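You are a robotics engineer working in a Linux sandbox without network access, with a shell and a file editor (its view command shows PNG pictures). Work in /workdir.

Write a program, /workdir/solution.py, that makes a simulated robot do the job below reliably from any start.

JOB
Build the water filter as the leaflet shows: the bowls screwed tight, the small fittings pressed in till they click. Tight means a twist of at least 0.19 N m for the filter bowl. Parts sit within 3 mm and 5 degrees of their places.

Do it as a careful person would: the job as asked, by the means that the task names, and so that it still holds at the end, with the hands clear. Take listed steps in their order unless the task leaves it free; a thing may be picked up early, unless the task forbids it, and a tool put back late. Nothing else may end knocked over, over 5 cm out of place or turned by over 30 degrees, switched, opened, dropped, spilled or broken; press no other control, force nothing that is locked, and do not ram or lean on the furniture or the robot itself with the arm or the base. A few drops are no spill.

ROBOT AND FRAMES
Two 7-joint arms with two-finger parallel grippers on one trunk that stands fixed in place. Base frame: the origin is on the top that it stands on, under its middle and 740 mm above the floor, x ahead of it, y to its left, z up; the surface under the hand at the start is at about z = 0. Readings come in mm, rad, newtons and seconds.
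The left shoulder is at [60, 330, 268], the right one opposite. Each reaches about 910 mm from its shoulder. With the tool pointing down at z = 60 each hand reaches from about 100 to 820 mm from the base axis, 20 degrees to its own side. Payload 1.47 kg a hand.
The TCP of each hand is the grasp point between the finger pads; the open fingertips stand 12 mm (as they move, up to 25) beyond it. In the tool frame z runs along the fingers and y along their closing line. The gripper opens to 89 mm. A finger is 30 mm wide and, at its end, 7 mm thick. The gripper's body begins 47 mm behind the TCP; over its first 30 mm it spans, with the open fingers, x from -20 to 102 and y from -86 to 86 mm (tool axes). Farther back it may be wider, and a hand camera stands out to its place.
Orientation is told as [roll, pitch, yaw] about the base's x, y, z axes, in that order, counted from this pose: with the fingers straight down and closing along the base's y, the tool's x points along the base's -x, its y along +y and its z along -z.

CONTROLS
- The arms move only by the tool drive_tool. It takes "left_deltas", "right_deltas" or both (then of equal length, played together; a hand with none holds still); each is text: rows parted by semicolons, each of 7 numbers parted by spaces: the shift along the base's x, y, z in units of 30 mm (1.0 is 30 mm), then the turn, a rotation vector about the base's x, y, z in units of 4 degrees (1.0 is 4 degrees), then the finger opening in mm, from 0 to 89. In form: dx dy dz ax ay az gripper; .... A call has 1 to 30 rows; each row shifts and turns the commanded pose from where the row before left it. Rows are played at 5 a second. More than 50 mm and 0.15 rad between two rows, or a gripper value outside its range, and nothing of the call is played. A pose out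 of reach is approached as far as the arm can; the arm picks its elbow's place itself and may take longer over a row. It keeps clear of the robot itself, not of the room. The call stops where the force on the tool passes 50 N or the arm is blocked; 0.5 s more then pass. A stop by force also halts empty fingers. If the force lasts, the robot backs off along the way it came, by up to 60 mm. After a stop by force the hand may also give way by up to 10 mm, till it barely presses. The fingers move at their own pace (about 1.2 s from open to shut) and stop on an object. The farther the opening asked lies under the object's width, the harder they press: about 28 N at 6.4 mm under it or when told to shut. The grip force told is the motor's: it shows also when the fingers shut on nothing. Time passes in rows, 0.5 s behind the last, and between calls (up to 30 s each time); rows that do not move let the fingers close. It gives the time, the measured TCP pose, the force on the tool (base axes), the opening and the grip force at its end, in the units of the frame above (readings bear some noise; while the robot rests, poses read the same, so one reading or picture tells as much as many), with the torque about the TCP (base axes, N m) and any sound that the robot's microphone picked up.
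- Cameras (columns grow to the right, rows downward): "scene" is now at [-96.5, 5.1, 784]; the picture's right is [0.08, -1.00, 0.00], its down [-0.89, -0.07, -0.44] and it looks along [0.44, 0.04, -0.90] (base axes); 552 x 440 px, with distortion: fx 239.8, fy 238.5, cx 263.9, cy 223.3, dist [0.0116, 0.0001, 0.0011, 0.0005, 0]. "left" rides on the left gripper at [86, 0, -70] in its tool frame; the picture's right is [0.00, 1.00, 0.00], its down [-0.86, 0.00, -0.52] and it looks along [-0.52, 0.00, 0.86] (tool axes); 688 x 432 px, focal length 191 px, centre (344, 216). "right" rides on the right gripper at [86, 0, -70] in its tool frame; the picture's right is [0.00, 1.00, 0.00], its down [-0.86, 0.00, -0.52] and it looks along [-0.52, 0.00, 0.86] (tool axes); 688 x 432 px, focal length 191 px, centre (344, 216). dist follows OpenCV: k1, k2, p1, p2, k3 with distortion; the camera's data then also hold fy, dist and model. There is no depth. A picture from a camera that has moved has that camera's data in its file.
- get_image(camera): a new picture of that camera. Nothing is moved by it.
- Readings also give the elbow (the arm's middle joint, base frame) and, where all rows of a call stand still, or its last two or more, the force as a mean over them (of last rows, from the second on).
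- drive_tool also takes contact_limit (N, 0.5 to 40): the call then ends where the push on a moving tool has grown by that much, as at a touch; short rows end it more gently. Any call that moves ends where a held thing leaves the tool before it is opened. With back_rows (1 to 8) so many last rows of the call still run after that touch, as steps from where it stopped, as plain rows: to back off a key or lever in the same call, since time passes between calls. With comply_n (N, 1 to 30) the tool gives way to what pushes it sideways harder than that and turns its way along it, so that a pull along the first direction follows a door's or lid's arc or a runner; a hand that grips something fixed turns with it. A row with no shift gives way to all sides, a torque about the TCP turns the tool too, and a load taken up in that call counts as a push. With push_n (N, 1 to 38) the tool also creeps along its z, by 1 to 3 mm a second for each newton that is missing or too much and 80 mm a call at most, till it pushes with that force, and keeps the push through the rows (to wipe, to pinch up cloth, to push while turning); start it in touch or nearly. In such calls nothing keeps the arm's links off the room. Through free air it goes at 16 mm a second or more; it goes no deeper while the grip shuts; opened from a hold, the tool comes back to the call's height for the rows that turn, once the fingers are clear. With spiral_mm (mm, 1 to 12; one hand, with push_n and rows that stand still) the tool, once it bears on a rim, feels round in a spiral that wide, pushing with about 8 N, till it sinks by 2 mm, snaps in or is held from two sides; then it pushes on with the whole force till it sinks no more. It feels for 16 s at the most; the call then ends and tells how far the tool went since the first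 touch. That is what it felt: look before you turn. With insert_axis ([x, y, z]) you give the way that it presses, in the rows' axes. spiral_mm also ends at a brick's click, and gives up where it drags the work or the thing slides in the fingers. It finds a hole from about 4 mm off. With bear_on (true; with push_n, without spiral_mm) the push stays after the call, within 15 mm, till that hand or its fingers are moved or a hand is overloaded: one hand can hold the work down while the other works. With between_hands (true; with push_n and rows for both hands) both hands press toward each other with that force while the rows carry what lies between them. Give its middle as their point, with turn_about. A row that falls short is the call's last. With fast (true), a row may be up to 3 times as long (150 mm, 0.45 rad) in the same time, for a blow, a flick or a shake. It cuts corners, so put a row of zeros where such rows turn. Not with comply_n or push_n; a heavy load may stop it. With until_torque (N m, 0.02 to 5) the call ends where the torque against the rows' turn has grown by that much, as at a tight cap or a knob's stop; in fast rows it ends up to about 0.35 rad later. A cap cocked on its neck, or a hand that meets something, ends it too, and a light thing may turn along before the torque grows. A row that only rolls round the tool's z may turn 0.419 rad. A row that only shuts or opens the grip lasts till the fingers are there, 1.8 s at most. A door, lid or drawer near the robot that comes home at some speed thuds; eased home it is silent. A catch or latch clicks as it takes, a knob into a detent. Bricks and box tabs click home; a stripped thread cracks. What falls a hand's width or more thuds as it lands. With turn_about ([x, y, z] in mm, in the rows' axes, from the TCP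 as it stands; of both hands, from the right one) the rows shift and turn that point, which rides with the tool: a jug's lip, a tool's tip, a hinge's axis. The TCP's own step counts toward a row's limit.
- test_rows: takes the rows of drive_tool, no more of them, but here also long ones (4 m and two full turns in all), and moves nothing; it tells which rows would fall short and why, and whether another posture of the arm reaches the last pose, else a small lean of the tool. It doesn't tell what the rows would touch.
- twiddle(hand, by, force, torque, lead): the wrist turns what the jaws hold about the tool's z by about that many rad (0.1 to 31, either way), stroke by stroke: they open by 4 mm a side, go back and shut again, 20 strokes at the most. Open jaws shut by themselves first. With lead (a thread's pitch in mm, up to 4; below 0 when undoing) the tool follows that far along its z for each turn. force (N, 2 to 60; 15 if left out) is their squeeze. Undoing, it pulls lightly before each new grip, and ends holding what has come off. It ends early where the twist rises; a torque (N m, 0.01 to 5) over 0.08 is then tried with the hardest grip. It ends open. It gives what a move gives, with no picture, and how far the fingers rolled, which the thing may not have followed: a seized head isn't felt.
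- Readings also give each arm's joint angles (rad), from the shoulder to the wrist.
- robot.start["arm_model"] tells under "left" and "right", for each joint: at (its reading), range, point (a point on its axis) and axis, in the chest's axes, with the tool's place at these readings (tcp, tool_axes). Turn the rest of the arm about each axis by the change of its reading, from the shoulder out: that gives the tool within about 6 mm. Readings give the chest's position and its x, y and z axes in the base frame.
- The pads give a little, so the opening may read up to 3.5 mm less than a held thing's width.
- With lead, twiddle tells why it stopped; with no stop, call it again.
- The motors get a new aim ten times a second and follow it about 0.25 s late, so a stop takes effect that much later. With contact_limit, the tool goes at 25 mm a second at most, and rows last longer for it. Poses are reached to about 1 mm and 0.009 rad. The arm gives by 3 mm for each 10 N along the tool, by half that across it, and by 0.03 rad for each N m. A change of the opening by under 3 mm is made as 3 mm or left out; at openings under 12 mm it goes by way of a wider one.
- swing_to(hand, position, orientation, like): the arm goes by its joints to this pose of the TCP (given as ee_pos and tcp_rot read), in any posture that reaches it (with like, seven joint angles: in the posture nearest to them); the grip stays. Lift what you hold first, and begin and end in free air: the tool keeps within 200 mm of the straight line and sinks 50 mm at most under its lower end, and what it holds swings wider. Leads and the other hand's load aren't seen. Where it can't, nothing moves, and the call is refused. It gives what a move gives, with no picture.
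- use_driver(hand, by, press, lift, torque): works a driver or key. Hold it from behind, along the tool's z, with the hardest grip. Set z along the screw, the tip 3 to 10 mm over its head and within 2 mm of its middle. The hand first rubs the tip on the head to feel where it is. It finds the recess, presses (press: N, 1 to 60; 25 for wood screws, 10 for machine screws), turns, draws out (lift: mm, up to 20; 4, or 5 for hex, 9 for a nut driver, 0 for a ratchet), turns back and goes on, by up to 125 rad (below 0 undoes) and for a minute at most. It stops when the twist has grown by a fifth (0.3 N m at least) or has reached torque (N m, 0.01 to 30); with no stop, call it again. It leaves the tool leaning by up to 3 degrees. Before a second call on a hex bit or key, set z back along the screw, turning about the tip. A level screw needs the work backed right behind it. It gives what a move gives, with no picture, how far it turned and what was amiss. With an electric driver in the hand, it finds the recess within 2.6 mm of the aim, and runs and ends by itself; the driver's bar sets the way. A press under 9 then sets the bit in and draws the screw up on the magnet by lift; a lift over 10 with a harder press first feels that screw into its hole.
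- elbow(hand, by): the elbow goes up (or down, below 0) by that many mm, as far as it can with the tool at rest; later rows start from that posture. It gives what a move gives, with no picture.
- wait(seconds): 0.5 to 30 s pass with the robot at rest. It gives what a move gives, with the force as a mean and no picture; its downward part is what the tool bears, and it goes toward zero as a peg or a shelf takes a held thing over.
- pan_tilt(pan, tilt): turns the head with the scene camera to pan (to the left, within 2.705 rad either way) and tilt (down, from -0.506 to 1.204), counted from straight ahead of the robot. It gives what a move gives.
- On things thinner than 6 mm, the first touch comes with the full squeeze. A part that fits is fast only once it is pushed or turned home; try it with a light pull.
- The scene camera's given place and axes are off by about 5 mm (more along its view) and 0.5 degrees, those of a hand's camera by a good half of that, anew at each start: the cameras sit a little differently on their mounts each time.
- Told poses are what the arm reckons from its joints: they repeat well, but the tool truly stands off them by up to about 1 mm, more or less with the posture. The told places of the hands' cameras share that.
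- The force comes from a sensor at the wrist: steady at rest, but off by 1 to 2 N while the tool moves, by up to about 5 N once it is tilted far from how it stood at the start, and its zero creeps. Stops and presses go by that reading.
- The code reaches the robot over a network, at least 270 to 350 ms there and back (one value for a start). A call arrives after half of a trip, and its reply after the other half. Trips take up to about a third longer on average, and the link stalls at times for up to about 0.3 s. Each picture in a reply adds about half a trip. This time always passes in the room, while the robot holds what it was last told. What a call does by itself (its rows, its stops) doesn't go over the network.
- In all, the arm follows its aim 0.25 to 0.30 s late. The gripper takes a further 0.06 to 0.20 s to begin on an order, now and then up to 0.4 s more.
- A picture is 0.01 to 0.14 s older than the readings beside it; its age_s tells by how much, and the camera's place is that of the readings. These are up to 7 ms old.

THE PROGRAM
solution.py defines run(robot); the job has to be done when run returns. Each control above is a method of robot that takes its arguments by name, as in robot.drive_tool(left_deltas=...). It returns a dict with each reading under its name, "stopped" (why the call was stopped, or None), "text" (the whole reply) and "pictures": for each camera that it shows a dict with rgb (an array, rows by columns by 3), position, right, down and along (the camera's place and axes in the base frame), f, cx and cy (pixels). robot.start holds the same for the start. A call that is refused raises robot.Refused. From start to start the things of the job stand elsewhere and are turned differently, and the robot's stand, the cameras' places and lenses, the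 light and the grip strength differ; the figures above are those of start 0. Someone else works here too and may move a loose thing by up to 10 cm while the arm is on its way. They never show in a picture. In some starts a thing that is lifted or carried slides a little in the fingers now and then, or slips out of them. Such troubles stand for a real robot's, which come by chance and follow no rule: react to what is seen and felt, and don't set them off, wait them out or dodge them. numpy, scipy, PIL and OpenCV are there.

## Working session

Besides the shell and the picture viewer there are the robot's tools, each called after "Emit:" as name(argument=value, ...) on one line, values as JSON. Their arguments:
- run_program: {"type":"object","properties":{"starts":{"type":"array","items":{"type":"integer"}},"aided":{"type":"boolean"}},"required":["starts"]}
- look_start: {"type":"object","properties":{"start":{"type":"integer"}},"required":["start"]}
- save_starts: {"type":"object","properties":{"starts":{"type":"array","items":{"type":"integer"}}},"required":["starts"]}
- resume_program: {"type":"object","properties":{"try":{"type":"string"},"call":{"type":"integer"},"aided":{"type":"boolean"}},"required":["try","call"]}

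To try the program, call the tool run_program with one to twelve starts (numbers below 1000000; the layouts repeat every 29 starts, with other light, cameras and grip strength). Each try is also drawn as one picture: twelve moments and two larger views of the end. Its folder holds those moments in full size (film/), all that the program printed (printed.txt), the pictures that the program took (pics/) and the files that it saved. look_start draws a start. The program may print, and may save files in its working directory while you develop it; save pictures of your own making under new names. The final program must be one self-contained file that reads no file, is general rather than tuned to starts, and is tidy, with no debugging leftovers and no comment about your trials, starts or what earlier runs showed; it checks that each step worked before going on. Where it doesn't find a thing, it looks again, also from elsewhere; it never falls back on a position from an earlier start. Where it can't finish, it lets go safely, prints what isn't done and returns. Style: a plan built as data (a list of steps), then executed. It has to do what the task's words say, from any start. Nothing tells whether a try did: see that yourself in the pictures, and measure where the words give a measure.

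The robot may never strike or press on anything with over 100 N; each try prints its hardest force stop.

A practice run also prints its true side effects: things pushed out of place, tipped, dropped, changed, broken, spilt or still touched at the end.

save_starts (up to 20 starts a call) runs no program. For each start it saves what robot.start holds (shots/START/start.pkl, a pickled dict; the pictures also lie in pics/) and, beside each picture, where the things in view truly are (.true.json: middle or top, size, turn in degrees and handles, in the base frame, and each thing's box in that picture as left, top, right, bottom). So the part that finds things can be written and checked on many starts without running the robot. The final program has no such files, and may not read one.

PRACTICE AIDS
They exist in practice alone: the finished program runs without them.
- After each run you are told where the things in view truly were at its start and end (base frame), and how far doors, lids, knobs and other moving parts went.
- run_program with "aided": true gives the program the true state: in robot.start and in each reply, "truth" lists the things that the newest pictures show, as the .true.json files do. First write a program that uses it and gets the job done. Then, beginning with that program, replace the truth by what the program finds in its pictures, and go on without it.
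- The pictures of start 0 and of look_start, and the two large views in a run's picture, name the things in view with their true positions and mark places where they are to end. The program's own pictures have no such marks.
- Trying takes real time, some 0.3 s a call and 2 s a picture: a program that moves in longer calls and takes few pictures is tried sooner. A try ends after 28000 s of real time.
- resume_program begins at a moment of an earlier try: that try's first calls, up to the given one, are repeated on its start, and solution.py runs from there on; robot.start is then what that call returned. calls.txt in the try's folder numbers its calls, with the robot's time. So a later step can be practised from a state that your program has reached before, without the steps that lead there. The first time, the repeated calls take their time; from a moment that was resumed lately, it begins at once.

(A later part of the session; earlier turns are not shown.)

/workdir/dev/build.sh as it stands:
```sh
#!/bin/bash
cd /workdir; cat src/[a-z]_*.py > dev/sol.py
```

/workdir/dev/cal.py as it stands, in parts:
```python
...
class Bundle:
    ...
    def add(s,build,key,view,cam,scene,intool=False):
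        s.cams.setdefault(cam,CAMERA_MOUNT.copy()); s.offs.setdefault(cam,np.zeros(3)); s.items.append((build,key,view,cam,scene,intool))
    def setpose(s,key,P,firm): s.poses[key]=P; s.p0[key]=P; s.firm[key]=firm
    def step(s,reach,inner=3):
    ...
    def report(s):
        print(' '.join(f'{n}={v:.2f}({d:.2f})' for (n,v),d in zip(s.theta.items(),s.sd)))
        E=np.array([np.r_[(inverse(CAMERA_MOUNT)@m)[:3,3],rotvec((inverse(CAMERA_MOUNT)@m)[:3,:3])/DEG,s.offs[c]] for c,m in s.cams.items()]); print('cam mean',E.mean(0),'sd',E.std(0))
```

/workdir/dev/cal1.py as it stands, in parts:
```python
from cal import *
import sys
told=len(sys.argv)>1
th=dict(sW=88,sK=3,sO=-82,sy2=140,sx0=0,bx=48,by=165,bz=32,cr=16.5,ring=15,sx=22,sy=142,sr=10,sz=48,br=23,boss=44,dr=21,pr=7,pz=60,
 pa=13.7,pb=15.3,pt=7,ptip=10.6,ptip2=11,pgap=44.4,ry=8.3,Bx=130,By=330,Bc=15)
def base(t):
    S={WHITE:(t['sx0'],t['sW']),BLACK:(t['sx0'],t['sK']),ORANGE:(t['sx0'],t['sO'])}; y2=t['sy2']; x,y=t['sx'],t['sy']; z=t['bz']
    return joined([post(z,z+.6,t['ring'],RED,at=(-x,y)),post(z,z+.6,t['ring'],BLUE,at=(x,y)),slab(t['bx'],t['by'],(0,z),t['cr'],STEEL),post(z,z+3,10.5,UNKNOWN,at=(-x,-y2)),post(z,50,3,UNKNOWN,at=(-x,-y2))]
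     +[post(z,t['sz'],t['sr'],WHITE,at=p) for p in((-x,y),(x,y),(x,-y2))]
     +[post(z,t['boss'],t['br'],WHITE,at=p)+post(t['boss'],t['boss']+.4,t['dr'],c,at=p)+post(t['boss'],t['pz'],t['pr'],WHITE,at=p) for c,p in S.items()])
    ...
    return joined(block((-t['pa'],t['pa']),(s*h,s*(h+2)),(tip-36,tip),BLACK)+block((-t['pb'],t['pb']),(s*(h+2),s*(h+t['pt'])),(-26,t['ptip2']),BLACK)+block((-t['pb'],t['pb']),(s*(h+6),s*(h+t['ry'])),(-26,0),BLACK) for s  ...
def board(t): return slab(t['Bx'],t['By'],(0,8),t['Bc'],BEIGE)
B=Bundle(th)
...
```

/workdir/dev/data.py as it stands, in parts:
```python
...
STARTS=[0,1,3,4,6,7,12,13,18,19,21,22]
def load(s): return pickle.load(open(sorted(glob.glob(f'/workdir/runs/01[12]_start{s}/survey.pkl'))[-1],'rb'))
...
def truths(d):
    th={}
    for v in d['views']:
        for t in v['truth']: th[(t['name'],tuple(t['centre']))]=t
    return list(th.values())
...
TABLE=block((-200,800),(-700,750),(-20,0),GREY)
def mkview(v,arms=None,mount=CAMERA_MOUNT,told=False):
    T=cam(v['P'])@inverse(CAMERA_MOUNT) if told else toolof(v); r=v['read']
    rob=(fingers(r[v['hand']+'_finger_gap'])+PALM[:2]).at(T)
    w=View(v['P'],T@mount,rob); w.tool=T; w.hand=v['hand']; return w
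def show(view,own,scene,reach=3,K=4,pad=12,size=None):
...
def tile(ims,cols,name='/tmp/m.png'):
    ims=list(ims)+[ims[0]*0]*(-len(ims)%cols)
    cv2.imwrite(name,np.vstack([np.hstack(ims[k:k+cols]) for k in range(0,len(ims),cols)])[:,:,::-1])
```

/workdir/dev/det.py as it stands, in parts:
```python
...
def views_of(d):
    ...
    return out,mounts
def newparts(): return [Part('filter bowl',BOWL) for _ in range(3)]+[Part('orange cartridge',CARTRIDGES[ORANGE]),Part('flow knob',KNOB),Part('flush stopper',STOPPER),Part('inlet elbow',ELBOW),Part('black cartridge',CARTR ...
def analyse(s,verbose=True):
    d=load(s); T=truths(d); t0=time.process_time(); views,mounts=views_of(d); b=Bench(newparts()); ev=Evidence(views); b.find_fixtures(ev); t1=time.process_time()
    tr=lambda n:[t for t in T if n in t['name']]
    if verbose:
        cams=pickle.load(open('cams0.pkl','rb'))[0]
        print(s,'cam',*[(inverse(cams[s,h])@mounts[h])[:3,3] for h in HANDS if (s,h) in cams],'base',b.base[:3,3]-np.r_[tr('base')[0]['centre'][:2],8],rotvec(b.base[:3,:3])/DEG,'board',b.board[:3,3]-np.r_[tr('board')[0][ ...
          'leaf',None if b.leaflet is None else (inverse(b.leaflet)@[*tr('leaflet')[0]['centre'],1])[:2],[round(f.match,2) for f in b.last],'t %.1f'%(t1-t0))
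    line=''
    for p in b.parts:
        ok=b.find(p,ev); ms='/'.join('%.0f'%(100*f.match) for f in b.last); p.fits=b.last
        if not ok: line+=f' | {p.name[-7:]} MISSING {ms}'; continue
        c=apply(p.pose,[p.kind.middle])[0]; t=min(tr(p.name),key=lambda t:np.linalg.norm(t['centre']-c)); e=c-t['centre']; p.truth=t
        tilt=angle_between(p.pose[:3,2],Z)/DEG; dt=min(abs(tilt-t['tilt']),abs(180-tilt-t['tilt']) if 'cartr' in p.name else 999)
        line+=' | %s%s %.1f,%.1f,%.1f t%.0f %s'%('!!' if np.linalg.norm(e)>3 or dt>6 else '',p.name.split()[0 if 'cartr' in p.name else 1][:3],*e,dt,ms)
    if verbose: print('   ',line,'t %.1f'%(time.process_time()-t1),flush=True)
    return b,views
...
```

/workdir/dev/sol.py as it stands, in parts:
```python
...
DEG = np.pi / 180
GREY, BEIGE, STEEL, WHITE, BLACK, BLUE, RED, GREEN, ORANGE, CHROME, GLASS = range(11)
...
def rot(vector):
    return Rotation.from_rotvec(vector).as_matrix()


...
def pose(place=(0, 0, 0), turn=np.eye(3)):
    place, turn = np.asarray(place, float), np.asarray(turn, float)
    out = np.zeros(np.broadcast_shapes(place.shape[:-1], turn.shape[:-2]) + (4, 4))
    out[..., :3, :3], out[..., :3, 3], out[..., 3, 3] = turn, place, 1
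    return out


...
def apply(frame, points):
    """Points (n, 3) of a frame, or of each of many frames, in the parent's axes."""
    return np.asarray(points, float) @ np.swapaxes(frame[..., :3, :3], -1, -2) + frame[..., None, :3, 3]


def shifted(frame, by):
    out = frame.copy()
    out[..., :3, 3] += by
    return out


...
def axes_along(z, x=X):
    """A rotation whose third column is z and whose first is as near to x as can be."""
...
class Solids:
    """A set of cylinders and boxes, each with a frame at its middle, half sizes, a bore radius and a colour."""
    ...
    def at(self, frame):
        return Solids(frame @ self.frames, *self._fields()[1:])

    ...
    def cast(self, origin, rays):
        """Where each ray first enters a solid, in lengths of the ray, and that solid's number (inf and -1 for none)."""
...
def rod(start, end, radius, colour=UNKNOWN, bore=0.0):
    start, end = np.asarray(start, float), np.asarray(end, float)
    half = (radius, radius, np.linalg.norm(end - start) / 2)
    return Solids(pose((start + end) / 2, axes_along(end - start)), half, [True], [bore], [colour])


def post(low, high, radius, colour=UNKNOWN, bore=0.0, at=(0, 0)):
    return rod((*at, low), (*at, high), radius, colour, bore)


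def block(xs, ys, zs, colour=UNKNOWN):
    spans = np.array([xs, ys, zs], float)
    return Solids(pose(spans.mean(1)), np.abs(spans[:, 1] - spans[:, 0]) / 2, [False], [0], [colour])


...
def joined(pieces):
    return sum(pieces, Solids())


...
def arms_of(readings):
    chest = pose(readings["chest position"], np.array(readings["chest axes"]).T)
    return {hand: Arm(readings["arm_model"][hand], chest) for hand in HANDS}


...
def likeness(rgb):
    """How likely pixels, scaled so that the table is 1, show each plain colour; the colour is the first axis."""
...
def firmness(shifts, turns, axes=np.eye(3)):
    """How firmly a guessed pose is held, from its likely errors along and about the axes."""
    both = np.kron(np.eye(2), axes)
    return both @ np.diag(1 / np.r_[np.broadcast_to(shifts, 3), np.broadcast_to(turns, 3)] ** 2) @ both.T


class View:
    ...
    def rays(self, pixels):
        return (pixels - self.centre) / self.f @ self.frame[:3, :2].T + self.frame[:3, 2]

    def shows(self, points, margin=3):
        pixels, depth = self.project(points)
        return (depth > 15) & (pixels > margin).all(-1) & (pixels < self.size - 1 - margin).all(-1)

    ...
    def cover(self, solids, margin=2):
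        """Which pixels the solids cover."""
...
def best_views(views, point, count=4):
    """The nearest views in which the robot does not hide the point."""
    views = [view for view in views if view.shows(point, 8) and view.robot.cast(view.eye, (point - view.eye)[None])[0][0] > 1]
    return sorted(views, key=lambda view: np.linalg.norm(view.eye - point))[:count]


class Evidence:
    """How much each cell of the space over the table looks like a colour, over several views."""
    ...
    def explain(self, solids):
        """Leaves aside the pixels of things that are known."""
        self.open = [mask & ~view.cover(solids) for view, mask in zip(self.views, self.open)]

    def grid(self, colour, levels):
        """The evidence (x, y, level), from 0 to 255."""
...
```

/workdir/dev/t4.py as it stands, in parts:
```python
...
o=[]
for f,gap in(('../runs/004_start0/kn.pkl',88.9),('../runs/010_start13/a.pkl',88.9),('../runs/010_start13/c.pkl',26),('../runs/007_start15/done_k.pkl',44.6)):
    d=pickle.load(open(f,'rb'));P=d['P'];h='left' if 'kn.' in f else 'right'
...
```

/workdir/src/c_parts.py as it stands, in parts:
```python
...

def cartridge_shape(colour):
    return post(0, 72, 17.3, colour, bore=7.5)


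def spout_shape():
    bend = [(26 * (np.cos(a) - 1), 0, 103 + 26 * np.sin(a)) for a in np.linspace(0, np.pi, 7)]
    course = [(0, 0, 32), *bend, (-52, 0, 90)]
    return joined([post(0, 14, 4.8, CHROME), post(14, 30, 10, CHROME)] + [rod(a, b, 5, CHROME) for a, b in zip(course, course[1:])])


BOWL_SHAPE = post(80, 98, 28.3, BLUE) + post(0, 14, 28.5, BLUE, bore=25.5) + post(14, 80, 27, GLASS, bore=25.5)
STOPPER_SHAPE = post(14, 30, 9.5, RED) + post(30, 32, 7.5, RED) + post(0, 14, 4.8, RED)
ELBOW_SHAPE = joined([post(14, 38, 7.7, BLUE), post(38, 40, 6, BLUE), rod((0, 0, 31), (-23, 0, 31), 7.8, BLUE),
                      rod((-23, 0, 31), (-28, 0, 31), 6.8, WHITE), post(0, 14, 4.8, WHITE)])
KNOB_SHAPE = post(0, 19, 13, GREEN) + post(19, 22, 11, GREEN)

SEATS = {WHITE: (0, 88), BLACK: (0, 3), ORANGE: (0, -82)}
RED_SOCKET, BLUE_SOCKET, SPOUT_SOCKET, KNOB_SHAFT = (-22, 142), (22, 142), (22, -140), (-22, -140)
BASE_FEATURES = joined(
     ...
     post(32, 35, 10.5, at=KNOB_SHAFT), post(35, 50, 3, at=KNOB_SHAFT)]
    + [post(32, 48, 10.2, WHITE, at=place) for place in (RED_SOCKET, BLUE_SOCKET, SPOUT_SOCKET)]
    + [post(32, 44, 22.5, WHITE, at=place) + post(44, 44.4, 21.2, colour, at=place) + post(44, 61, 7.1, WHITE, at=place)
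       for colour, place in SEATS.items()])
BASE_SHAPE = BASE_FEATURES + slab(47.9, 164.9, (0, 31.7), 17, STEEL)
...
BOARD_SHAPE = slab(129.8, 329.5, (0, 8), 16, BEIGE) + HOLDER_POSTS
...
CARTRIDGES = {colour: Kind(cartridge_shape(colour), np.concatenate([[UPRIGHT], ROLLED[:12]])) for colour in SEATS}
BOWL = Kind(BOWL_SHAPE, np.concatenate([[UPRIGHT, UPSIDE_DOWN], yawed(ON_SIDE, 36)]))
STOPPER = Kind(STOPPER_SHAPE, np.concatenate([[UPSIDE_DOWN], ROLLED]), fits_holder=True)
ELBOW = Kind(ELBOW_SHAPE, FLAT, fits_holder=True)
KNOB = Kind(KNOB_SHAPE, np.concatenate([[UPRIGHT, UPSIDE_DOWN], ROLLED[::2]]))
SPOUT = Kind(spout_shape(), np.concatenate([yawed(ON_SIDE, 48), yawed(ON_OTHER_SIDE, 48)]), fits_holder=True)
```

```bash
cd /workdir/dev; cat > cal2.py <<'E'
from cal import *
import sys,os
th=dict(cr=17.3,cb=7.5,c0=0,c1=72, br=28.5,bb=25.5,bh=14,b0=0,capr=28.3,cap0=80,cap1=96,capr2=26,cap2=98,
 sr=9.5,s0=14,s1=30,sr2=7.5,s2=32,str_=4.8,st0=0, er=7.7,e0=14,e1=38,er2=6,e2=40,ez=31,epr=7.8,epx=23,ewr=6.8,ewx=28,etr=4.8,et0=0,
 kr=13,k0=0,k1=19,kr2=11,k2=22, hr=10,hz=24,h1x=-60,h1y=286,h2x=60,h2y=275,h3x=95,h3y=-85,lw=210,ll=297,la=27,
 pR=26,pz=103,pt=5,pend=90,pc0=14,pc1=30,pcr=10)
def cart(c):
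    def f(t): return post(t['c0'],t['c1'],t['cr'],c,bore=t['cb'])
    f.__name__='cart%d'%c; return f
def bowl(t): return post(t['cap0'],t['cap1'],t['capr'],BLUE)+post(t['cap1'],t['cap2'],t['capr2'],BLUE)+post(t['b0'],t['bh'],t['br'],BLUE,bore=t['bb'])+post(14,80,27,GLASS,bore=25.5)
def stop(t): return post(t['s0'],t['s1'],t['sr'],RED)+post(t['s1'],t['s2'],t['sr2'],RED)+post(t['st0'],t['s0'],t['str_'],RED)
def elb(t): return joined([post(t['e0'],t['e1'],t['er'],BLUE),post(t['e1'],t['e2'],t['er2'],BLUE),rod((0,0,t['ez']),(-t['epx'],0,t['ez']),t['epr'],BLUE),rod((-t['epx'],0,t['ez']),(-t['ewx'],0,t['ez']),t['ewr'],WHITE),post(t['et0'],t['e0'],t['etr'],WHITE)])
def knob(t): return post(t['k0'],t['k1'],t['kr'],GREEN)+post(t['k1'],t['k2'],t['kr2'],GREEN)
def spout(t):
    R=t['pR']; bend=[(R*(np.cos(a)-1),0,t['pz']+R*np.sin(a)) for a in np.linspace(0,np.pi,7)]; course=[(0,0,32),*bend,(-2*R,0,t['pend'])]
    return joined([post(0,t['pc0'],4.8,CHROME),post(t['pc0'],t['pc1'],t['pcr'],CHROME)]+[rod(a,b,t['pt'],CHROME) for a,b in zip(course,course[1:])])
F={'filter bowl':bowl,'orange cartridge':cart(ORANGE),'black cartridge':cart(BLACK),'white cartridge':cart(WHITE),'flush stopper':stop,'inlet elbow':elb,'flow knob':knob,'filter spout':spout}
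KK={'filter bowl':BOWL,'orange cartridge':CARTRIDGES[ORANGE],'black cartridge':CARTRIDGES[BLACK],'white cartridge':CARTRIDGES[WHITE],'flush stopper':STOPPER,'inlet elbow':ELBOW,'flow knob':KNOB,'filter spout':SPOUT}
from cal1m import base,pad,th1
th.update(th1)
I={**pickle.load(open('inita.pkl','rb')),**pickle.load(open('initb.pkl','rb'))}
cams,offs,_=pickle.load(open('cams0.pkl','rb'))
B=Bundle(th)
extra={0:[('004_start0',n) for n in 'K W bowl el el2 kn sp st baseL baseL2 baseM baseM2 baseR baseR2'.split()],22:[('010_start22','a')],13:[('010_start13','a')]}
def handof(v): return min(HANDS,key=lambda h:np.linalg.norm(np.array(v['read'][h+'_ee_pos'])-v['P']['position']))
for s in map(int,sys.argv[1:]):
    d=load(s); c=np.array([t['centre'] for t in truths(d) if 'base' in t['name']][0]); P=pose((c[0],c[1],8)); Q=pose((c[0]+62,c[1],0))
    vs=list(d['views'])
    for r,n in extra.get(s,[]):
        v=pickle.load(open(f'../runs/{r}/{n}.pkl','rb')); v['hand']=handof(v); vs.append(v)
    parts=[(n,Pp,t) for n,Pp,t in I[s]['parts'] if 'spout' not in n]
    ts=[t for t in truths(d) if 'spout' in t['name']][0]; R=rot(Z*np.pi/2)@rot(-Y*ts['tilt']*DEG)
    parts.append(('filter spout',pose(np.array(ts['centre'])-R@SPOUT.middle,R),ts))
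    B.setpose(s,P,firmness(.1,.0003))
    sol={}
    for k,(n,Pp,t) in enumerate(parts):
        if t['tilt']==0: Pp=pose(Pp[:3,3],axes_along(Z*np.sign(Pp[2,2]),Pp[:3,0]))
        Pp=shifted(Pp,np.array(t['centre'])-apply(Pp,[KK[n].middle])[0]); B.setpose((s,k),Pp,firmness(.4,.001 if t['tilt']==0 and 'elbow' not in n else .02)); sol[k]=KK[n].shape.at(Pp)
    fixed=TABLE+BOARD_SHAPE.at(Q)
    for v in vs:
        w=mkview(v); key=(s,w.hand); B.add(base,s,w,key,fixed+joined(sol.values())); 
        if abs(v['read'][w.hand+'_finger_gap']-89)<1: B.add(pad,None,w,key,Solids())
        B.cams[key]=cams[key].copy(); B.offs[key]=offs[key].copy()
        for k,(n,Pp,t) in enumerate(parts):
            if np.linalg.norm(w.eye-t['centre'])<430 and w.shows(np.array(t['centre'],float)): B.add(F[n],(s,k),w,key,fixed+BASE_SHAPE.at(P)+joined(x for j,x in sol.items() if j!=k))
for r in (3,2,2,2): B.step(r,2)
B.report()
it=[x for x in B.items if x[0] not in(base,pad)]; it.sort(key=lambda x:np.linalg.norm(x[2].eye-B.poses[x[1]][:3,3])); ims=[];cnt={}
for x in it:
    cnt[x[0]]=cnt.get(x[0],0)+1
    if cnt[x[0]]<=(1 if 'cart' in x[0].__name__ else 3): ims.append(show(x[2],x[0](B.theta).at(B.poses[x[1]]),x[4],size=330))
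tile(ims,6,f'/tmp/m{sys.argv[1]}.png')
E
python3 - <<'E'
import re
s=open('/workdir/dev/cal1.py').read()
body=s[s.index('def base'):s.index('def board')]
open('/workdir/dev/cal1m.py','w').write("from cal import *\nth1={k:v for k,v in pickle.load(open('cams0.pkl','rb'))[2].items() if k[0]!='B'}\n"+body)
E
sed -i "s/br=28.5,bb/bwr=28.5,bb/; s/t\['br'\],BLUE/t['bwr'],BLUE/; s/ sr=9.5/ spr=9.5/; s/t\['sr'\],RED/t['spr'],RED/; s/pR=26,pz=103,pt=5/pR=26,ppz=103,ppt=5/; s/t\['pz'\]+R/t['ppz']+R/; s/t\['pt'\],CHROME/t['ppt'],CHROME/; s/dict(cr=17.3/dict(ccr=17.3/; s/t\['cr'\],c,/t['ccr'],c,/" cal2.py
time (python3 cal2.py 0 1 3 4 6 > /tmp/a.txt 2>&1 &  python3 cal2.py 22 13 12 18 19 21 7 > /tmp/b.txt 2>&1; wait); cat /tmp/a.txt /tmp/b.txt
```

```text
3 {'base': (0.463, 0.96), 'pad': (0.202, 0.97), 'cart4': (0.278, 0.96), 'bowl': (0.384, 0.9), 'elb': (0.479, 0.97), 'stop': (0.33, 0.99), 'cart3': (0.267, 0.91), 'knob': (0.272, 1.0), 'spout': (0.691, 0.92), 'cart8': (0.192, 0.99)}
2 {'base': (0.445, 0.95), 'pad': (0.195, 0.96), 'cart4': (0.26, 0.95), 'bowl': (0.325, 0.9), 'elb': (0.378, 0.98), 'stop': (0.316, 1.0), 'cart3': (0.221, 0.9), 'knob': (0.241, 1.0), 'spout': (0.543, 0.91), 'cart8': (0.176, 0.99)}
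2 {'base': (0.439, 0.95), 'pad': (0.193, 0.96), 'cart4': (0.252, 0.95), 'bowl': (0.323, 0.9), 'elb': (0.367, 0.98), 'stop': (0.313, 1.0), 'cart3': (0.223, 0.9), 'knob': (0.241, 1.0), 'spout': (0.51, 0.91), 'cart8': (0.174, 0.99)}
2 {'base': (0.436, 0.95), 'pad': (0.194, 0.96), 'cart4': (0.256, 0.94), 'bowl': (0.324, 0.9), 'elb': (0.356, 0.98), 'stop': (0.328, 1.0), 'cart3': (0.225, 0.9), 'knob': (0.238, 1.0), 'spout': (0.538, 0.9), 'cart8': (0.175, 0.99)}
ccr=17.37(0.02) cb=12.55(0.66) c0=-0.16(0.13) c1=72.27(0.12) bwr=28.03(0.03) bb=25.61(0.05) bh=13.88(0.12) b0=-0.17(0.12) capr=27.96(0.04) cap0=80.28(0.12) cap1=94.66(0.14) capr2=25.53(0.10) cap2=97.23(0.13) spr=8.98(0.04) s0=13.88(0.23) s1=30.94(0.22) sr2=7.85(0.11) s2=31.74(0.21) str_=4.31(0.08) st0=0.98(0.23) er=7.70(0.05) e0=14.02(0.20) e1=37.57(0.22) er2=4.93(0.14) e2=39.93(0.21) ez=30.38(0.20) epr=7.68(0.05) epx=23.81(0.09) ewr=6.59(0.07) ewx=27.67(0.11) etr=4.05(0.06) et0=0.78(0.22) kr=12.68(0.03) k0=-0.14(0.14) k1=18.11(0.00) kr2=12.83(0.06) k2=18.10(0.05) hr=10.00(3.00) hz=24.00(3.00) h1x=-60.00(3.00) h1y=286.00(3.00) h2x=60.00(3.00) h2y=275.00(3.00) h3x=95.00(3.00) h3y=-85.00(3.00) lw=210.00(3.00) ll=297.00(3.00) la=27.00(3.00) pR=25.97(0.07) ppz=101.36(0.22) ppt=4.58(0.02) pend=89.29(0.32) pc0=13.56(0.26) pc1=28.86(0.29) pcr=9.66(0.06) sW=88.56(0.13) sK=2.91(0.08) sO=-81.98(0.08) sy2=139.86(0.15) sx0=0.11(0.05) bx=47.73(0.04) by=164.76(0.08) bz=31.68(0.10) cr=17.08(0.10) ring=14.72(0.05) sx=22.07(0.05) sy=141.89(0.08) sr=10.08(0.06) sz=48.45(0.16) br=21.78(0.05) boss=44.12(0.09) dr=21.58(0.04) pr=7.20(0.09) pz=59.37(0.23) pa=13.16(0.06) pb=14.36(0.06) pt=8.57(0.05) ptip=10.73(0.06) ptip2=12.32(0.07) pgap=44.15(0.03) ry=9.51(0.05)
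cam mean [-0.1  -1.08  1.39 -0.09 -0.05 -0.04  0.06  0.12  0.37] sd [1.5  1.8  2.9  0.16 0.07 0.17 0.61 0.49 0.21]
3 {'base': (0.342, 0.97), 'pad': (0.192, 0.97), 'cart4': (0.2, 0.99), 'elb': (0.31, 0.98), 'stop': (0.248, 1.0), 'cart3': (0.299, 0.72), 'bowl': (0.294, 0.94), 'knob': (0.174, 1.0), 'spout': (0.609, 0.92), 'cart8': (0.216, 1.0)}
2 {'base': (0.329, 0.97), 'pad': (0.185, 0.97), 'cart4': (0.191, 0.98), 'elb': (0.26, 0.98), 'stop': (0.223, 1.0), 'cart3': (0.294, 0.7), 'bowl': (0.269, 0.93), 'knob': (0.153, 1.0), 'spout': (0.453, 0.91), 'cart8': (0.203, 1.0)}
2 {'base': (0.328, 0.97), 'pad': (0.188, 0.97), 'cart4': (0.192, 0.98), 'elb': (0.264, 0.98), 'stop': (0.241, 1.0), 'cart3': (0.298, 0.7), 'bowl': (0.273, 0.93), 'knob': (0.159, 1.0), 'spout': (0.454, 0.91), 'cart8': (0.204, 1.0)}
2 {'base': (0.325, 0.97), 'pad': (0.188, 0.97), 'cart4': (0.193, 0.98), 'elb': (0.267, 0.98), 'stop': (0.252, 1.0), 'cart3': (0.291, 0.7), 'bowl': (0.279, 0.93), 'knob': (0.166, 1.0), 'spout': (0.458, 0.92), 'cart8': (0.206, 1.0)}
ccr=17.41(0.02) cb=9.12(0.67) c0=-0.02(0.13) c1=72.37(0.12) bwr=27.88(0.04) bb=26.25(0.06) bh=14.18(0.10) b0=-0.01(0.10) capr=27.77(0.04) cap0=80.33(0.11) cap1=95.11(0.12) capr2=26.33(0.10) cap2=96.75(0.12) spr=8.87(0.05) s0=13.83(0.20) s1=31.14(0.20) sr2=8.00(0.14) s2=31.74(0.20) str_=4.45(0.07) st0=1.38(0.21) er=7.67(0.07) e0=13.50(0.19) e1=36.82(0.23) er2=5.99(0.17) e2=38.81(0.20) ez=29.84(0.19) epr=7.75(0.06) epx=23.74(0.11) ewr=6.54(0.11) ewx=27.55(0.15) etr=3.98(0.09) et0=0.38(0.22) kr=12.70(0.04) k0=0.85(0.21) k1=18.34(0.03) kr2=12.86(0.07) k2=18.34(0.00) hr=10.00(3.00) hz=24.00(3.00) h1x=-60.00(3.00) h1y=286.00(3.00) h2x=60.00(3.00) h2y=275.00(3.00) h3x=95.00(3.00) h3y=-85.00(3.00) lw=210.00(3.00) ll=297.00(3.00) la=27.00(3.00) pR=26.15(0.06) ppz=101.59(0.20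) ppt=4.59(0.03) pend=90.81(0.52) pc0=12.73(0.28) pc1=31.12(0.33) pcr=9.40(0.07) sW=88.64(0.16) sK=2.95(0.09) sO=-82.00(0.09) sy2=139.98(0.15) sx0=-0.01(0.06) bx=47.86(0.05) by=164.83(0.10) bz=31.74(0.11) cr=17.47(0.11) ring=14.64(0.07) sx=22.17(0.07) sy=142.04(0.10) sr=10.23(0.07) sz=48.51(0.19) br=21.47(0.06) boss=44.35(0.10) dr=21.20(0.05) pr=7.37(0.11) pz=59.51(0.25) pa=12.99(0.06) pb=14.27(0.06) pt=8.67(0.05) ptip=10.50(0.07) ptip2=12.30(0.07) pgap=44.08(0.03) ry=9.59(0.05)
cam mean [-0.45 -0.25  0.27 -0.07  0.09 -0.05  0.06  0.08  0.39] sd [1.83 1.2  2.25 0.15 0.15 0.15 0.27 0.26 0.27]
real	0m52.340s
user	1m33.205s
sys	0m9.411s
```

View /tmp/m0.png

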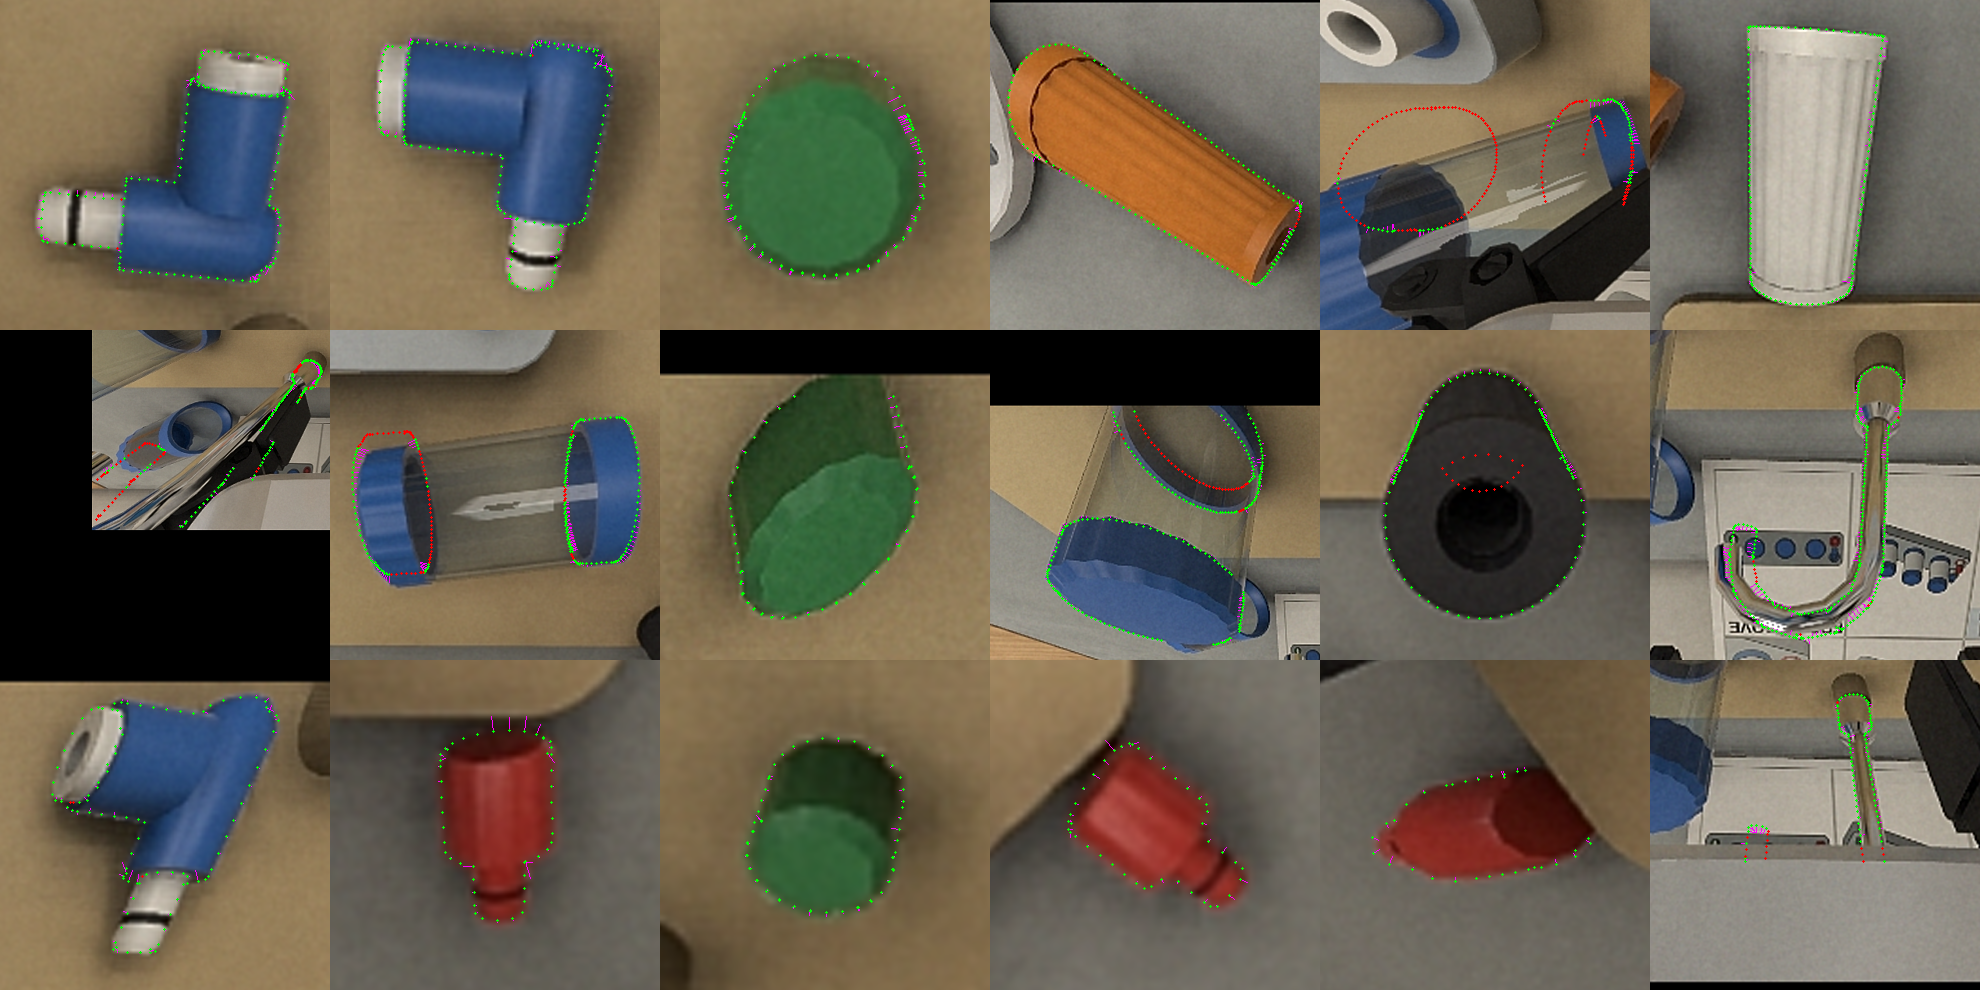

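```bash
cd /workdir; python3 - <<'E'
s=open('src/c_parts.py').read()
a=s.index('def cartridge_shape'); b=s.index('SEATS =')
s=s[:a]+'''def cartridge_shape(colour):
    return post(0, 72.2, 17.4, colour)


def spout_shape():
    bend = [(26 * (np.cos(a) - 1), 0, 101.5 + 26 * np.sin(a)) for a in np.linspace(0, np.pi, 7)]
    course = [(0, 0, 30), *bend, (-52, 0, 90)]
    return joined([rod(a, b, 4.6, CHROME) for a, b in zip(course, course[1:])] + [post(0.5, 13.5, 4.3, CHROME), post(13.5, 30, 9.6, CHROME)])


BOWL_SHAPE = (post(80.3, 95, 27.9, BLUE) + post(95, 97.2, 25.8, BLUE) + post(0, 14, 28, BLUE, bore=25.8)
              + post(14, 80.3, 27, GLASS, bore=25.8))
STOPPER_SHAPE = post(13.9, 31, 9, RED) + post(31, 31.8, 7.9, RED) + post(1, 13.9, 4.35, RED)
ELBOW_SHAPE = joined([post(13.9, 37.4, 7.7, BLUE), post(37.4, 39.6, 5.3, BLUE), rod((0, 0, 30.2), (-23.8, 0, 30.2), 7.7, BLUE),
                      rod((-23.8, 0, 30.2), (-27.6, 0, 30.2), 6.6, WHITE), post(0.7, 13.9, 4.1, WHITE)])
KNOB_SHAPE = post(0, 18.3, 12.7, GREEN)

'''+s[b:]
s=s.replace("post(32, 48, 10.2, WHITE","post(32, 48.4, 10.1, WHITE").replace("post(32, 44, 22.5, WHITE, at=place) + post(44, 44.4, 21.2, colour, at=place) + post(44, 61, 7.1, WHITE, at=place)","post(32, 44.1, 22.2, WHITE, at=place) + post(44.1, 44.5, 21.3, colour, at=place) + post(44, 60, 7.2, WHITE, at=place)")
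open('src/c_parts.py','w').write(s)
E
cd dev; ./build.sh; cat > lab.py <<'E'
from det import *
KK={'filter bowl':BOWL,'orange cartridge':CARTRIDGES[ORANGE],'black cartridge':CARTRIDGES[BLACK],'white cartridge':CARTRIDGES[WHITE],'flush stopper':STOPPER,'inlet elbow':ELBOW,'flow knob':KNOB,'filter spout':SPOUT}
I={**pickle.load(open('inita.pkl','rb')),**pickle.load(open('initb.pkl','rb'))}
def true_scene(s):
    d=load(s); c=np.array([t['centre'] for t in truths(d) if 'base' in t['name']][0]); P=pose((c[0],c[1],8)); Q=pose((c[0]+62,c[1],0)); out=[]
    parts=[(n,Pp,t) for n,Pp,t in I[s]['parts'] if 'spout' not in n]
    ts=[t for t in truths(d) if 'spout' in t['name']][0]; R=rot(Z*np.pi/2)@rot(-Y*ts['tilt']*DEG)
    parts.append(('filter spout',pose(np.array(ts['centre'])-R@SPOUT.middle,R),ts))
    for n,Pp,t in parts:
        if t['tilt']==0: Pp=pose(Pp[:3,3],axes_along(Z*np.sign(Pp[2,2]),Pp[:3,0]))
        mid=KK[n].middle if 'knob' not in n else np.array([0,0,11.])
        out.append((n,shifted(Pp,np.array(t['centre'])-apply(Pp,[mid])[0])))
    return d,P,Q,out
if __name__=='__main__':
  D={}
  for s in STARTS:
    d,P,Q,parts=true_scene(s); views,_=views_of(d)
    items=[('table',block((P[0,3]-320,P[0,3]+200),(P[1,3]-590,P[1,3]+590),(-20,0),GREY)),('board',BOARD_SHAPE.at(Q)),('base',BASE_SHAPE.at(P))]+[(n,KK[n].shape.at(p)) for n,p in parts]
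    sc=joined(x for n,x in items); names=np.concatenate([[n]*len(x) for n,x in items]); glass=sc[sc.colours==GLASS]; names=names[sc.colours!=GLASS]; sc=sc[sc.colours!=GLASS]
    for w in views:
        al=sc+w.robot; g=np.stack(np.meshgrid(np.arange(0,688,2),np.arange(0,432,2)),-1); rays=w.rays(g.reshape(-1,2)); idx=np.concatenate([al.cast(w.eye,rays[k:k+2000])[1] for k in range(0,len(rays),2000)]).reshape(g.shape[:2])
        gl=w.cover(glass,1)[::2,::2]; im=(cv2.GaussianBlur(w.rgb/w.table,(0,0),.8))[::2,::2]
        key=np.array([f'{n}:{c}' for n,c in zip(names,sc.colours)]+['x']*(len(w.robot)+1)); u,inv=np.unique(key,return_inverse=True); L=inv[idx]
        for k,n in enumerate(u):
            m=cv2.erode((L==k).astype(np.uint8),np.ones((3,3)))>0
            for tag,mm in(('',m&~gl),('/g',m&gl)):
                px=im[mm]
                if len(px) and n!='x': D.setdefault(n+tag,[]).append(px[np.random.permutation(len(px))[:150]])
  D={k:np.concatenate(v) for k,v in D.items()}; pickle.dump(D,open('lab.pkl','wb'))
E
time python3 lab.py; cat > lab2.py <<'E'
from data import *
D=pickle.load(open('lab.pkl','rb'))
for k in sorted(D,key=lambda k:(k.split(':')[1],k)):
    px=D[k].astype(np.float32)
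    if len(px)<100: continue
    r,g,b=(px+.06).T; F=np.array([np.log((r+g+b)/3.18),(r-g)/(r+g),(g-b)/(g+b)]); L=likeness(px); c=int(k.split(':')[1].split('/')[0])
    print('%-22s'%k,len(px),*[np.array2string(np.quantile(f,[.05,.25,.5,.75,.95]),precision=3) for f in F],'own %.2f'%(L[c].mean() if 0<=c<9 else 0),'top',L.mean(1).argsort()[::-1][:2])
E
python3 lab2.py
```

```text
base:-1                895 [-0.395 -0.236 -0.063  0.251  0.591] [-0.022 -0.006  0.002  0.01   0.022] [-0.035 -0.019 -0.01   0.003  0.021] own 0.00 top [0 3]
table:0                14400 [-0.27  -0.111 -0.013  0.05   0.154] [-0.01  -0.005 -0.002  0.001  0.006] [-0.013 -0.006 -0.002  0.002  0.009] own 0.78 top [0 3]
table:0/g              5020 [-0.487 -0.316 -0.161  0.007  0.189] [-0.037 -0.028 -0.021 -0.013  0.006] [-0.04  -0.028 -0.021 -0.012  0.001] own 0.38 top [2 0]
board:1                14400 [-0.341 -0.142 -0.035  0.08   0.202] [0.049 0.057 0.062 0.067 0.073] [0.097 0.11  0.118 0.125 0.134] own 0.98 top [1 3]
board:1/g              13559 [-0.499 -0.326 -0.212 -0.099  0.128] [-0.001  0.01   0.019  0.037  0.058] [0.01  0.041 0.057 0.076 0.107] own 0.22 top [0 1]
base:2                 14400 [-0.573 -0.09   0.065  0.243  0.359] [-0.023 -0.018 -0.014 -0.008  0.021] [-0.034 -0.026 -0.019 -0.012  0.044] own 0.49 top [2 0]
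base:3                 12049 [-0.403 -0.073  0.159  0.354  0.505] [-0.005  0.003  0.007  0.012  0.026] [-0.011 -0.002  0.005  0.012  0.025] own 0.46 top [3 0]
inlet elbow:3          119 [-0.813 -0.357 -0.055  0.206  0.385] [-0.013  0.002  0.008  0.012  0.019] [-0.047 -0.009  0.002  0.009  0.02 ] own 0.26 top [0 3]
white cartridge:3      10077 [-0.509 -0.084  0.159  0.362  0.488] [-0.004  0.005  0.009  0.016  0.035] [-0.006  0.003  0.009  0.023  0.052] own 0.49 top [3 0]
base:4                 2335 [-1.149 -1.049 -0.906 -0.685 -0.493] [-0.005  0.003  0.009  0.015  0.025] [-0.032 -0.023 -0.016 -0.007  0.008] own 0.90 top [4 0]
black cartridge:4      9932 [-1.78  -1.413 -1.242 -1.026 -0.527] [-0.003  0.008  0.017  0.027  0.051] [-0.031 -0.018 -0.006  0.01   0.049] own 0.95 top [4 0]
filter bowl:5          10583 [-0.921 -0.62  -0.401 -0.237  0.   ] [-0.248 -0.219 -0.189 -0.149 -0.103] [-0.256 -0.242 -0.227 -0.204 -0.167] own 0.99 top [5 4]
inlet elbow:5          2124 [-0.849 -0.533 -0.411 -0.305 -0.139] [-0.243 -0.222 -0.202 -0.174 -0.14 ] [-0.258 -0.245 -0.235 -0.221 -0.199] own 0.99 top [5 2]
filter bowl:5/g        13792 [-0.859 -0.685 -0.496 -0.287 -0.009] [-0.24  -0.2   -0.149 -0.047 -0.002] [-0.251 -0.23  -0.2   -0.114 -0.036] own 0.72 top [5 4]
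flush stopper:6        1300 [-1.134 -0.801 -0.57  -0.424 -0.264] [0.346 0.413 0.45  0.476 0.512] [0.009 0.03  0.047 0.067 0.115] own 0.99 top [6 8]
flow knob:7            3105 [-1.136 -0.895 -0.557 -0.348 -0.066] [-0.308 -0.276 -0.249 -0.223 -0.181] [0.135 0.181 0.218 0.245 0.282] own 1.00 top [7 5]
base:8                 2362 [-0.324 -0.218 -0.122 -0.025  0.054] [0.198 0.219 0.232 0.245 0.256] [0.212 0.27  0.307 0.351 0.411] own 0.97 top [8 1]
orange cartridge:8     10285 [-1.035 -0.608 -0.377 -0.102  0.059] [0.205 0.236 0.25  0.268 0.29 ] [0.247 0.349 0.379 0.407 0.453] own 0.98 top [8 1]
filter spout:9         6481 [-0.413 -0.225 -0.099  0.033  0.337] [-0.008  0.013  0.022  0.048  0.07 ] [-0.026  0.009  0.024  0.078  0.134] own 0.00 top [0 1]
filter spout:9/g       1008 [-0.318 -0.112  0.015  0.145  0.52 ] [-0.015  0.004  0.013  0.02   0.055] [-0.035 -0.005  0.009  0.022  0.088] own 0.00 top [0 3]
real	1m40.618s
user	2m44.666s
sys	0m23.425s
```

```bash
cd /workdir/dev; cat > t7.py <<'E'
from lab import *
import sys
ims=[]
for s in map(int,sys.argv[2:]):
    d,P,Q,parts=true_scene(s); views,_=views_of(d); n,p=[x for x in parts if sys.argv[1] in x[0]][0]; k=KK[n]
    sc=TABLE+BOARD_SHAPE.at(Q)+BASE_SHAPE.at(P)+joined(KK[m].shape.at(q) for m,q in parts if q is not p)
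    vs=best_views(views,apply(p,[k.middle])[0],6); row=[show(w,k.shape.at(p),sc,size=300) for w in vs]; ims+=row+[np.zeros((300,300,3),np.uint8)]*(6-len(row))
tile(ims,6)
E
python3 t7.py spout 12 21 22 13
```

```text
(no output)
```

View /tmp/m.png

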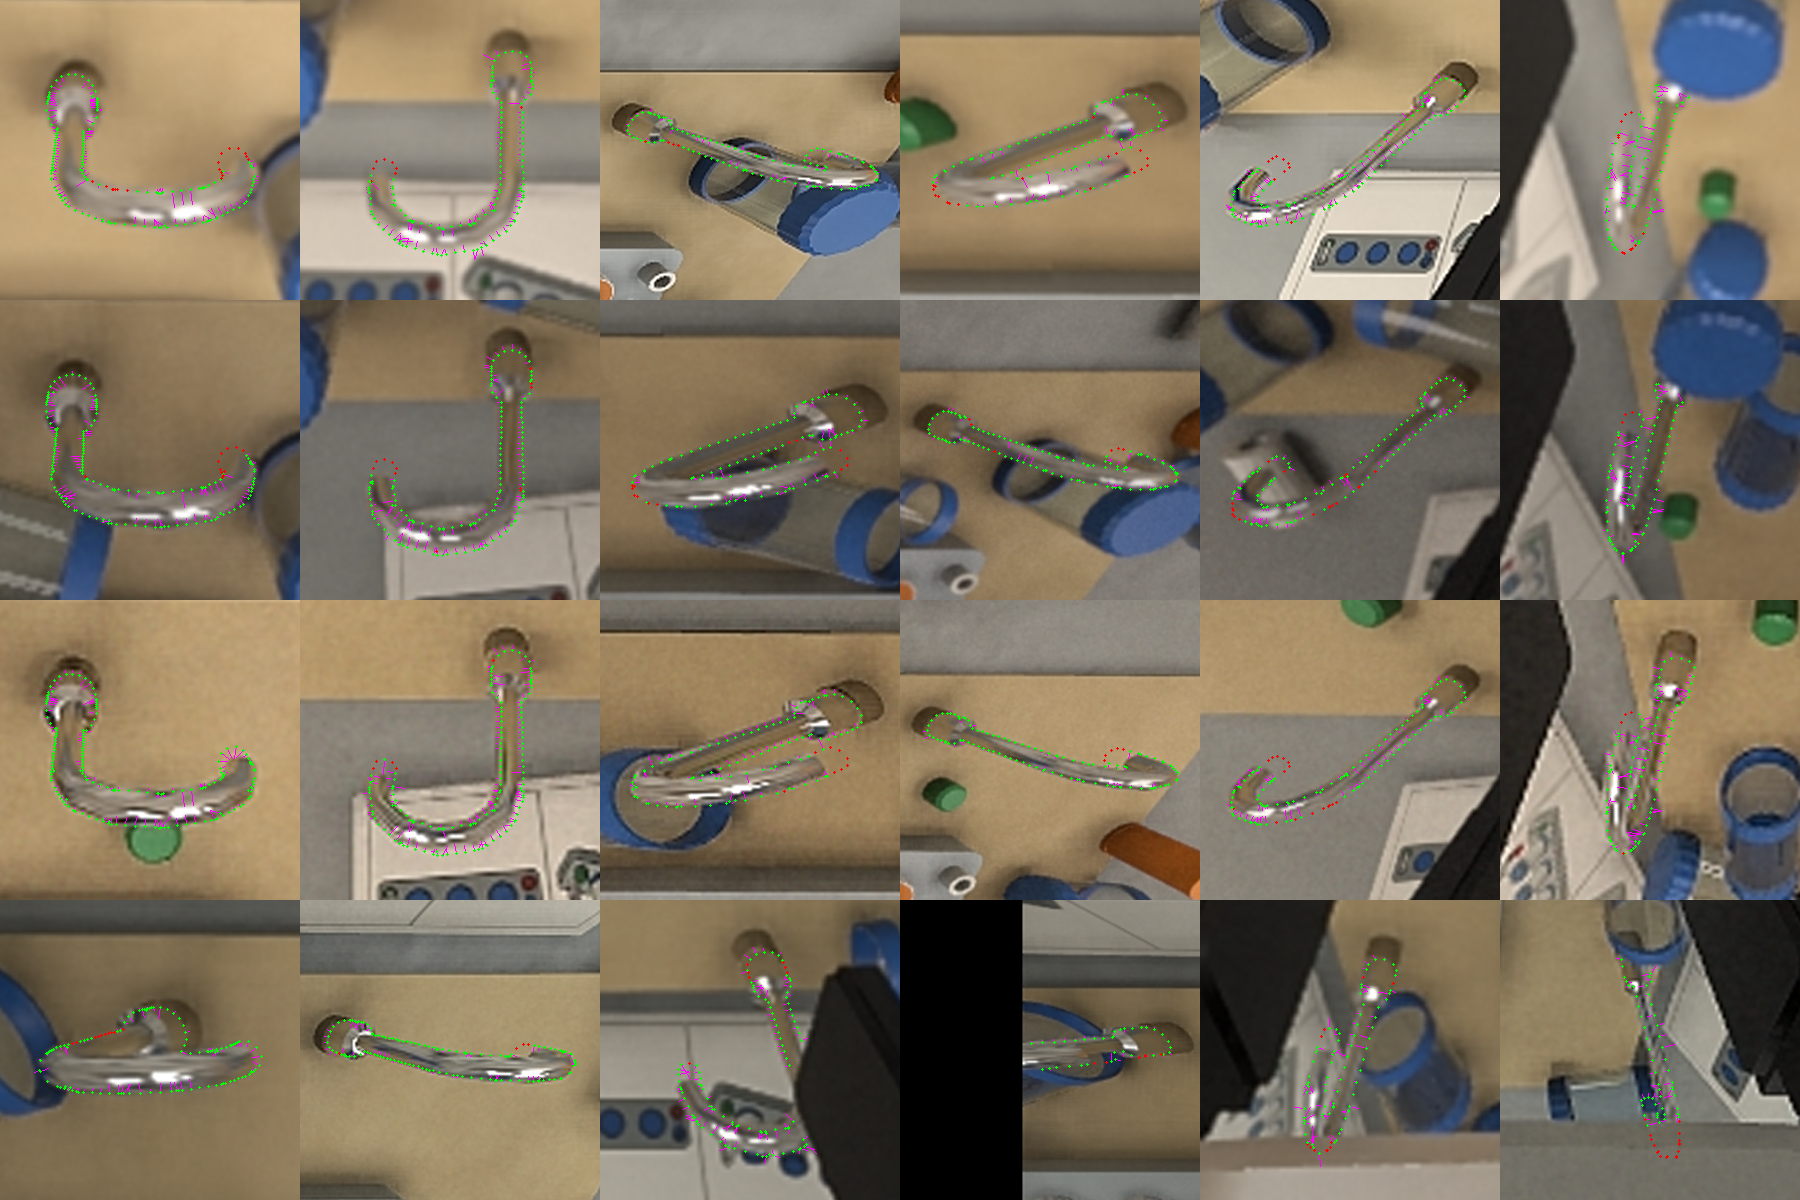

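```bash
cd /workdir/dev; cat > t8.py <<'E'
from lab import *
import sys
ims=[]
for s in map(int,sys.argv[1:]):
    d,P,Q,parts=true_scene(s); views,_=views_of(d); ev=Evidence(views); ev.explain(BASE_FEATURES.at(P))
    g=ev.grid(WHITE,[0,4,16]); c=ev.grid(CHROME,[2,30]); im=np.hstack([np.dstack([g[::-1,::-1,0],g[::-1,::-1,4],g[::-1,::-1,16]]),np.dstack([c[::-1,::-1,2],c[::-1,::-1,30],c[::-1,::-1,30]])]).copy()
    n,p=[x for x in parts if 'white' in x[0]][0]; m=(apply(p,[[0,0,36]])[0]-ev.CORNER)/ev.CELL; cv2.circle(im,(int(479-m[1]),int(259-m[0])),16,(255,255,0),1); ims.append(im)
tile(ims,2)
E
python3 t8.py 12 13 22 0 1 3 4 6
```

```text
(no output)
```

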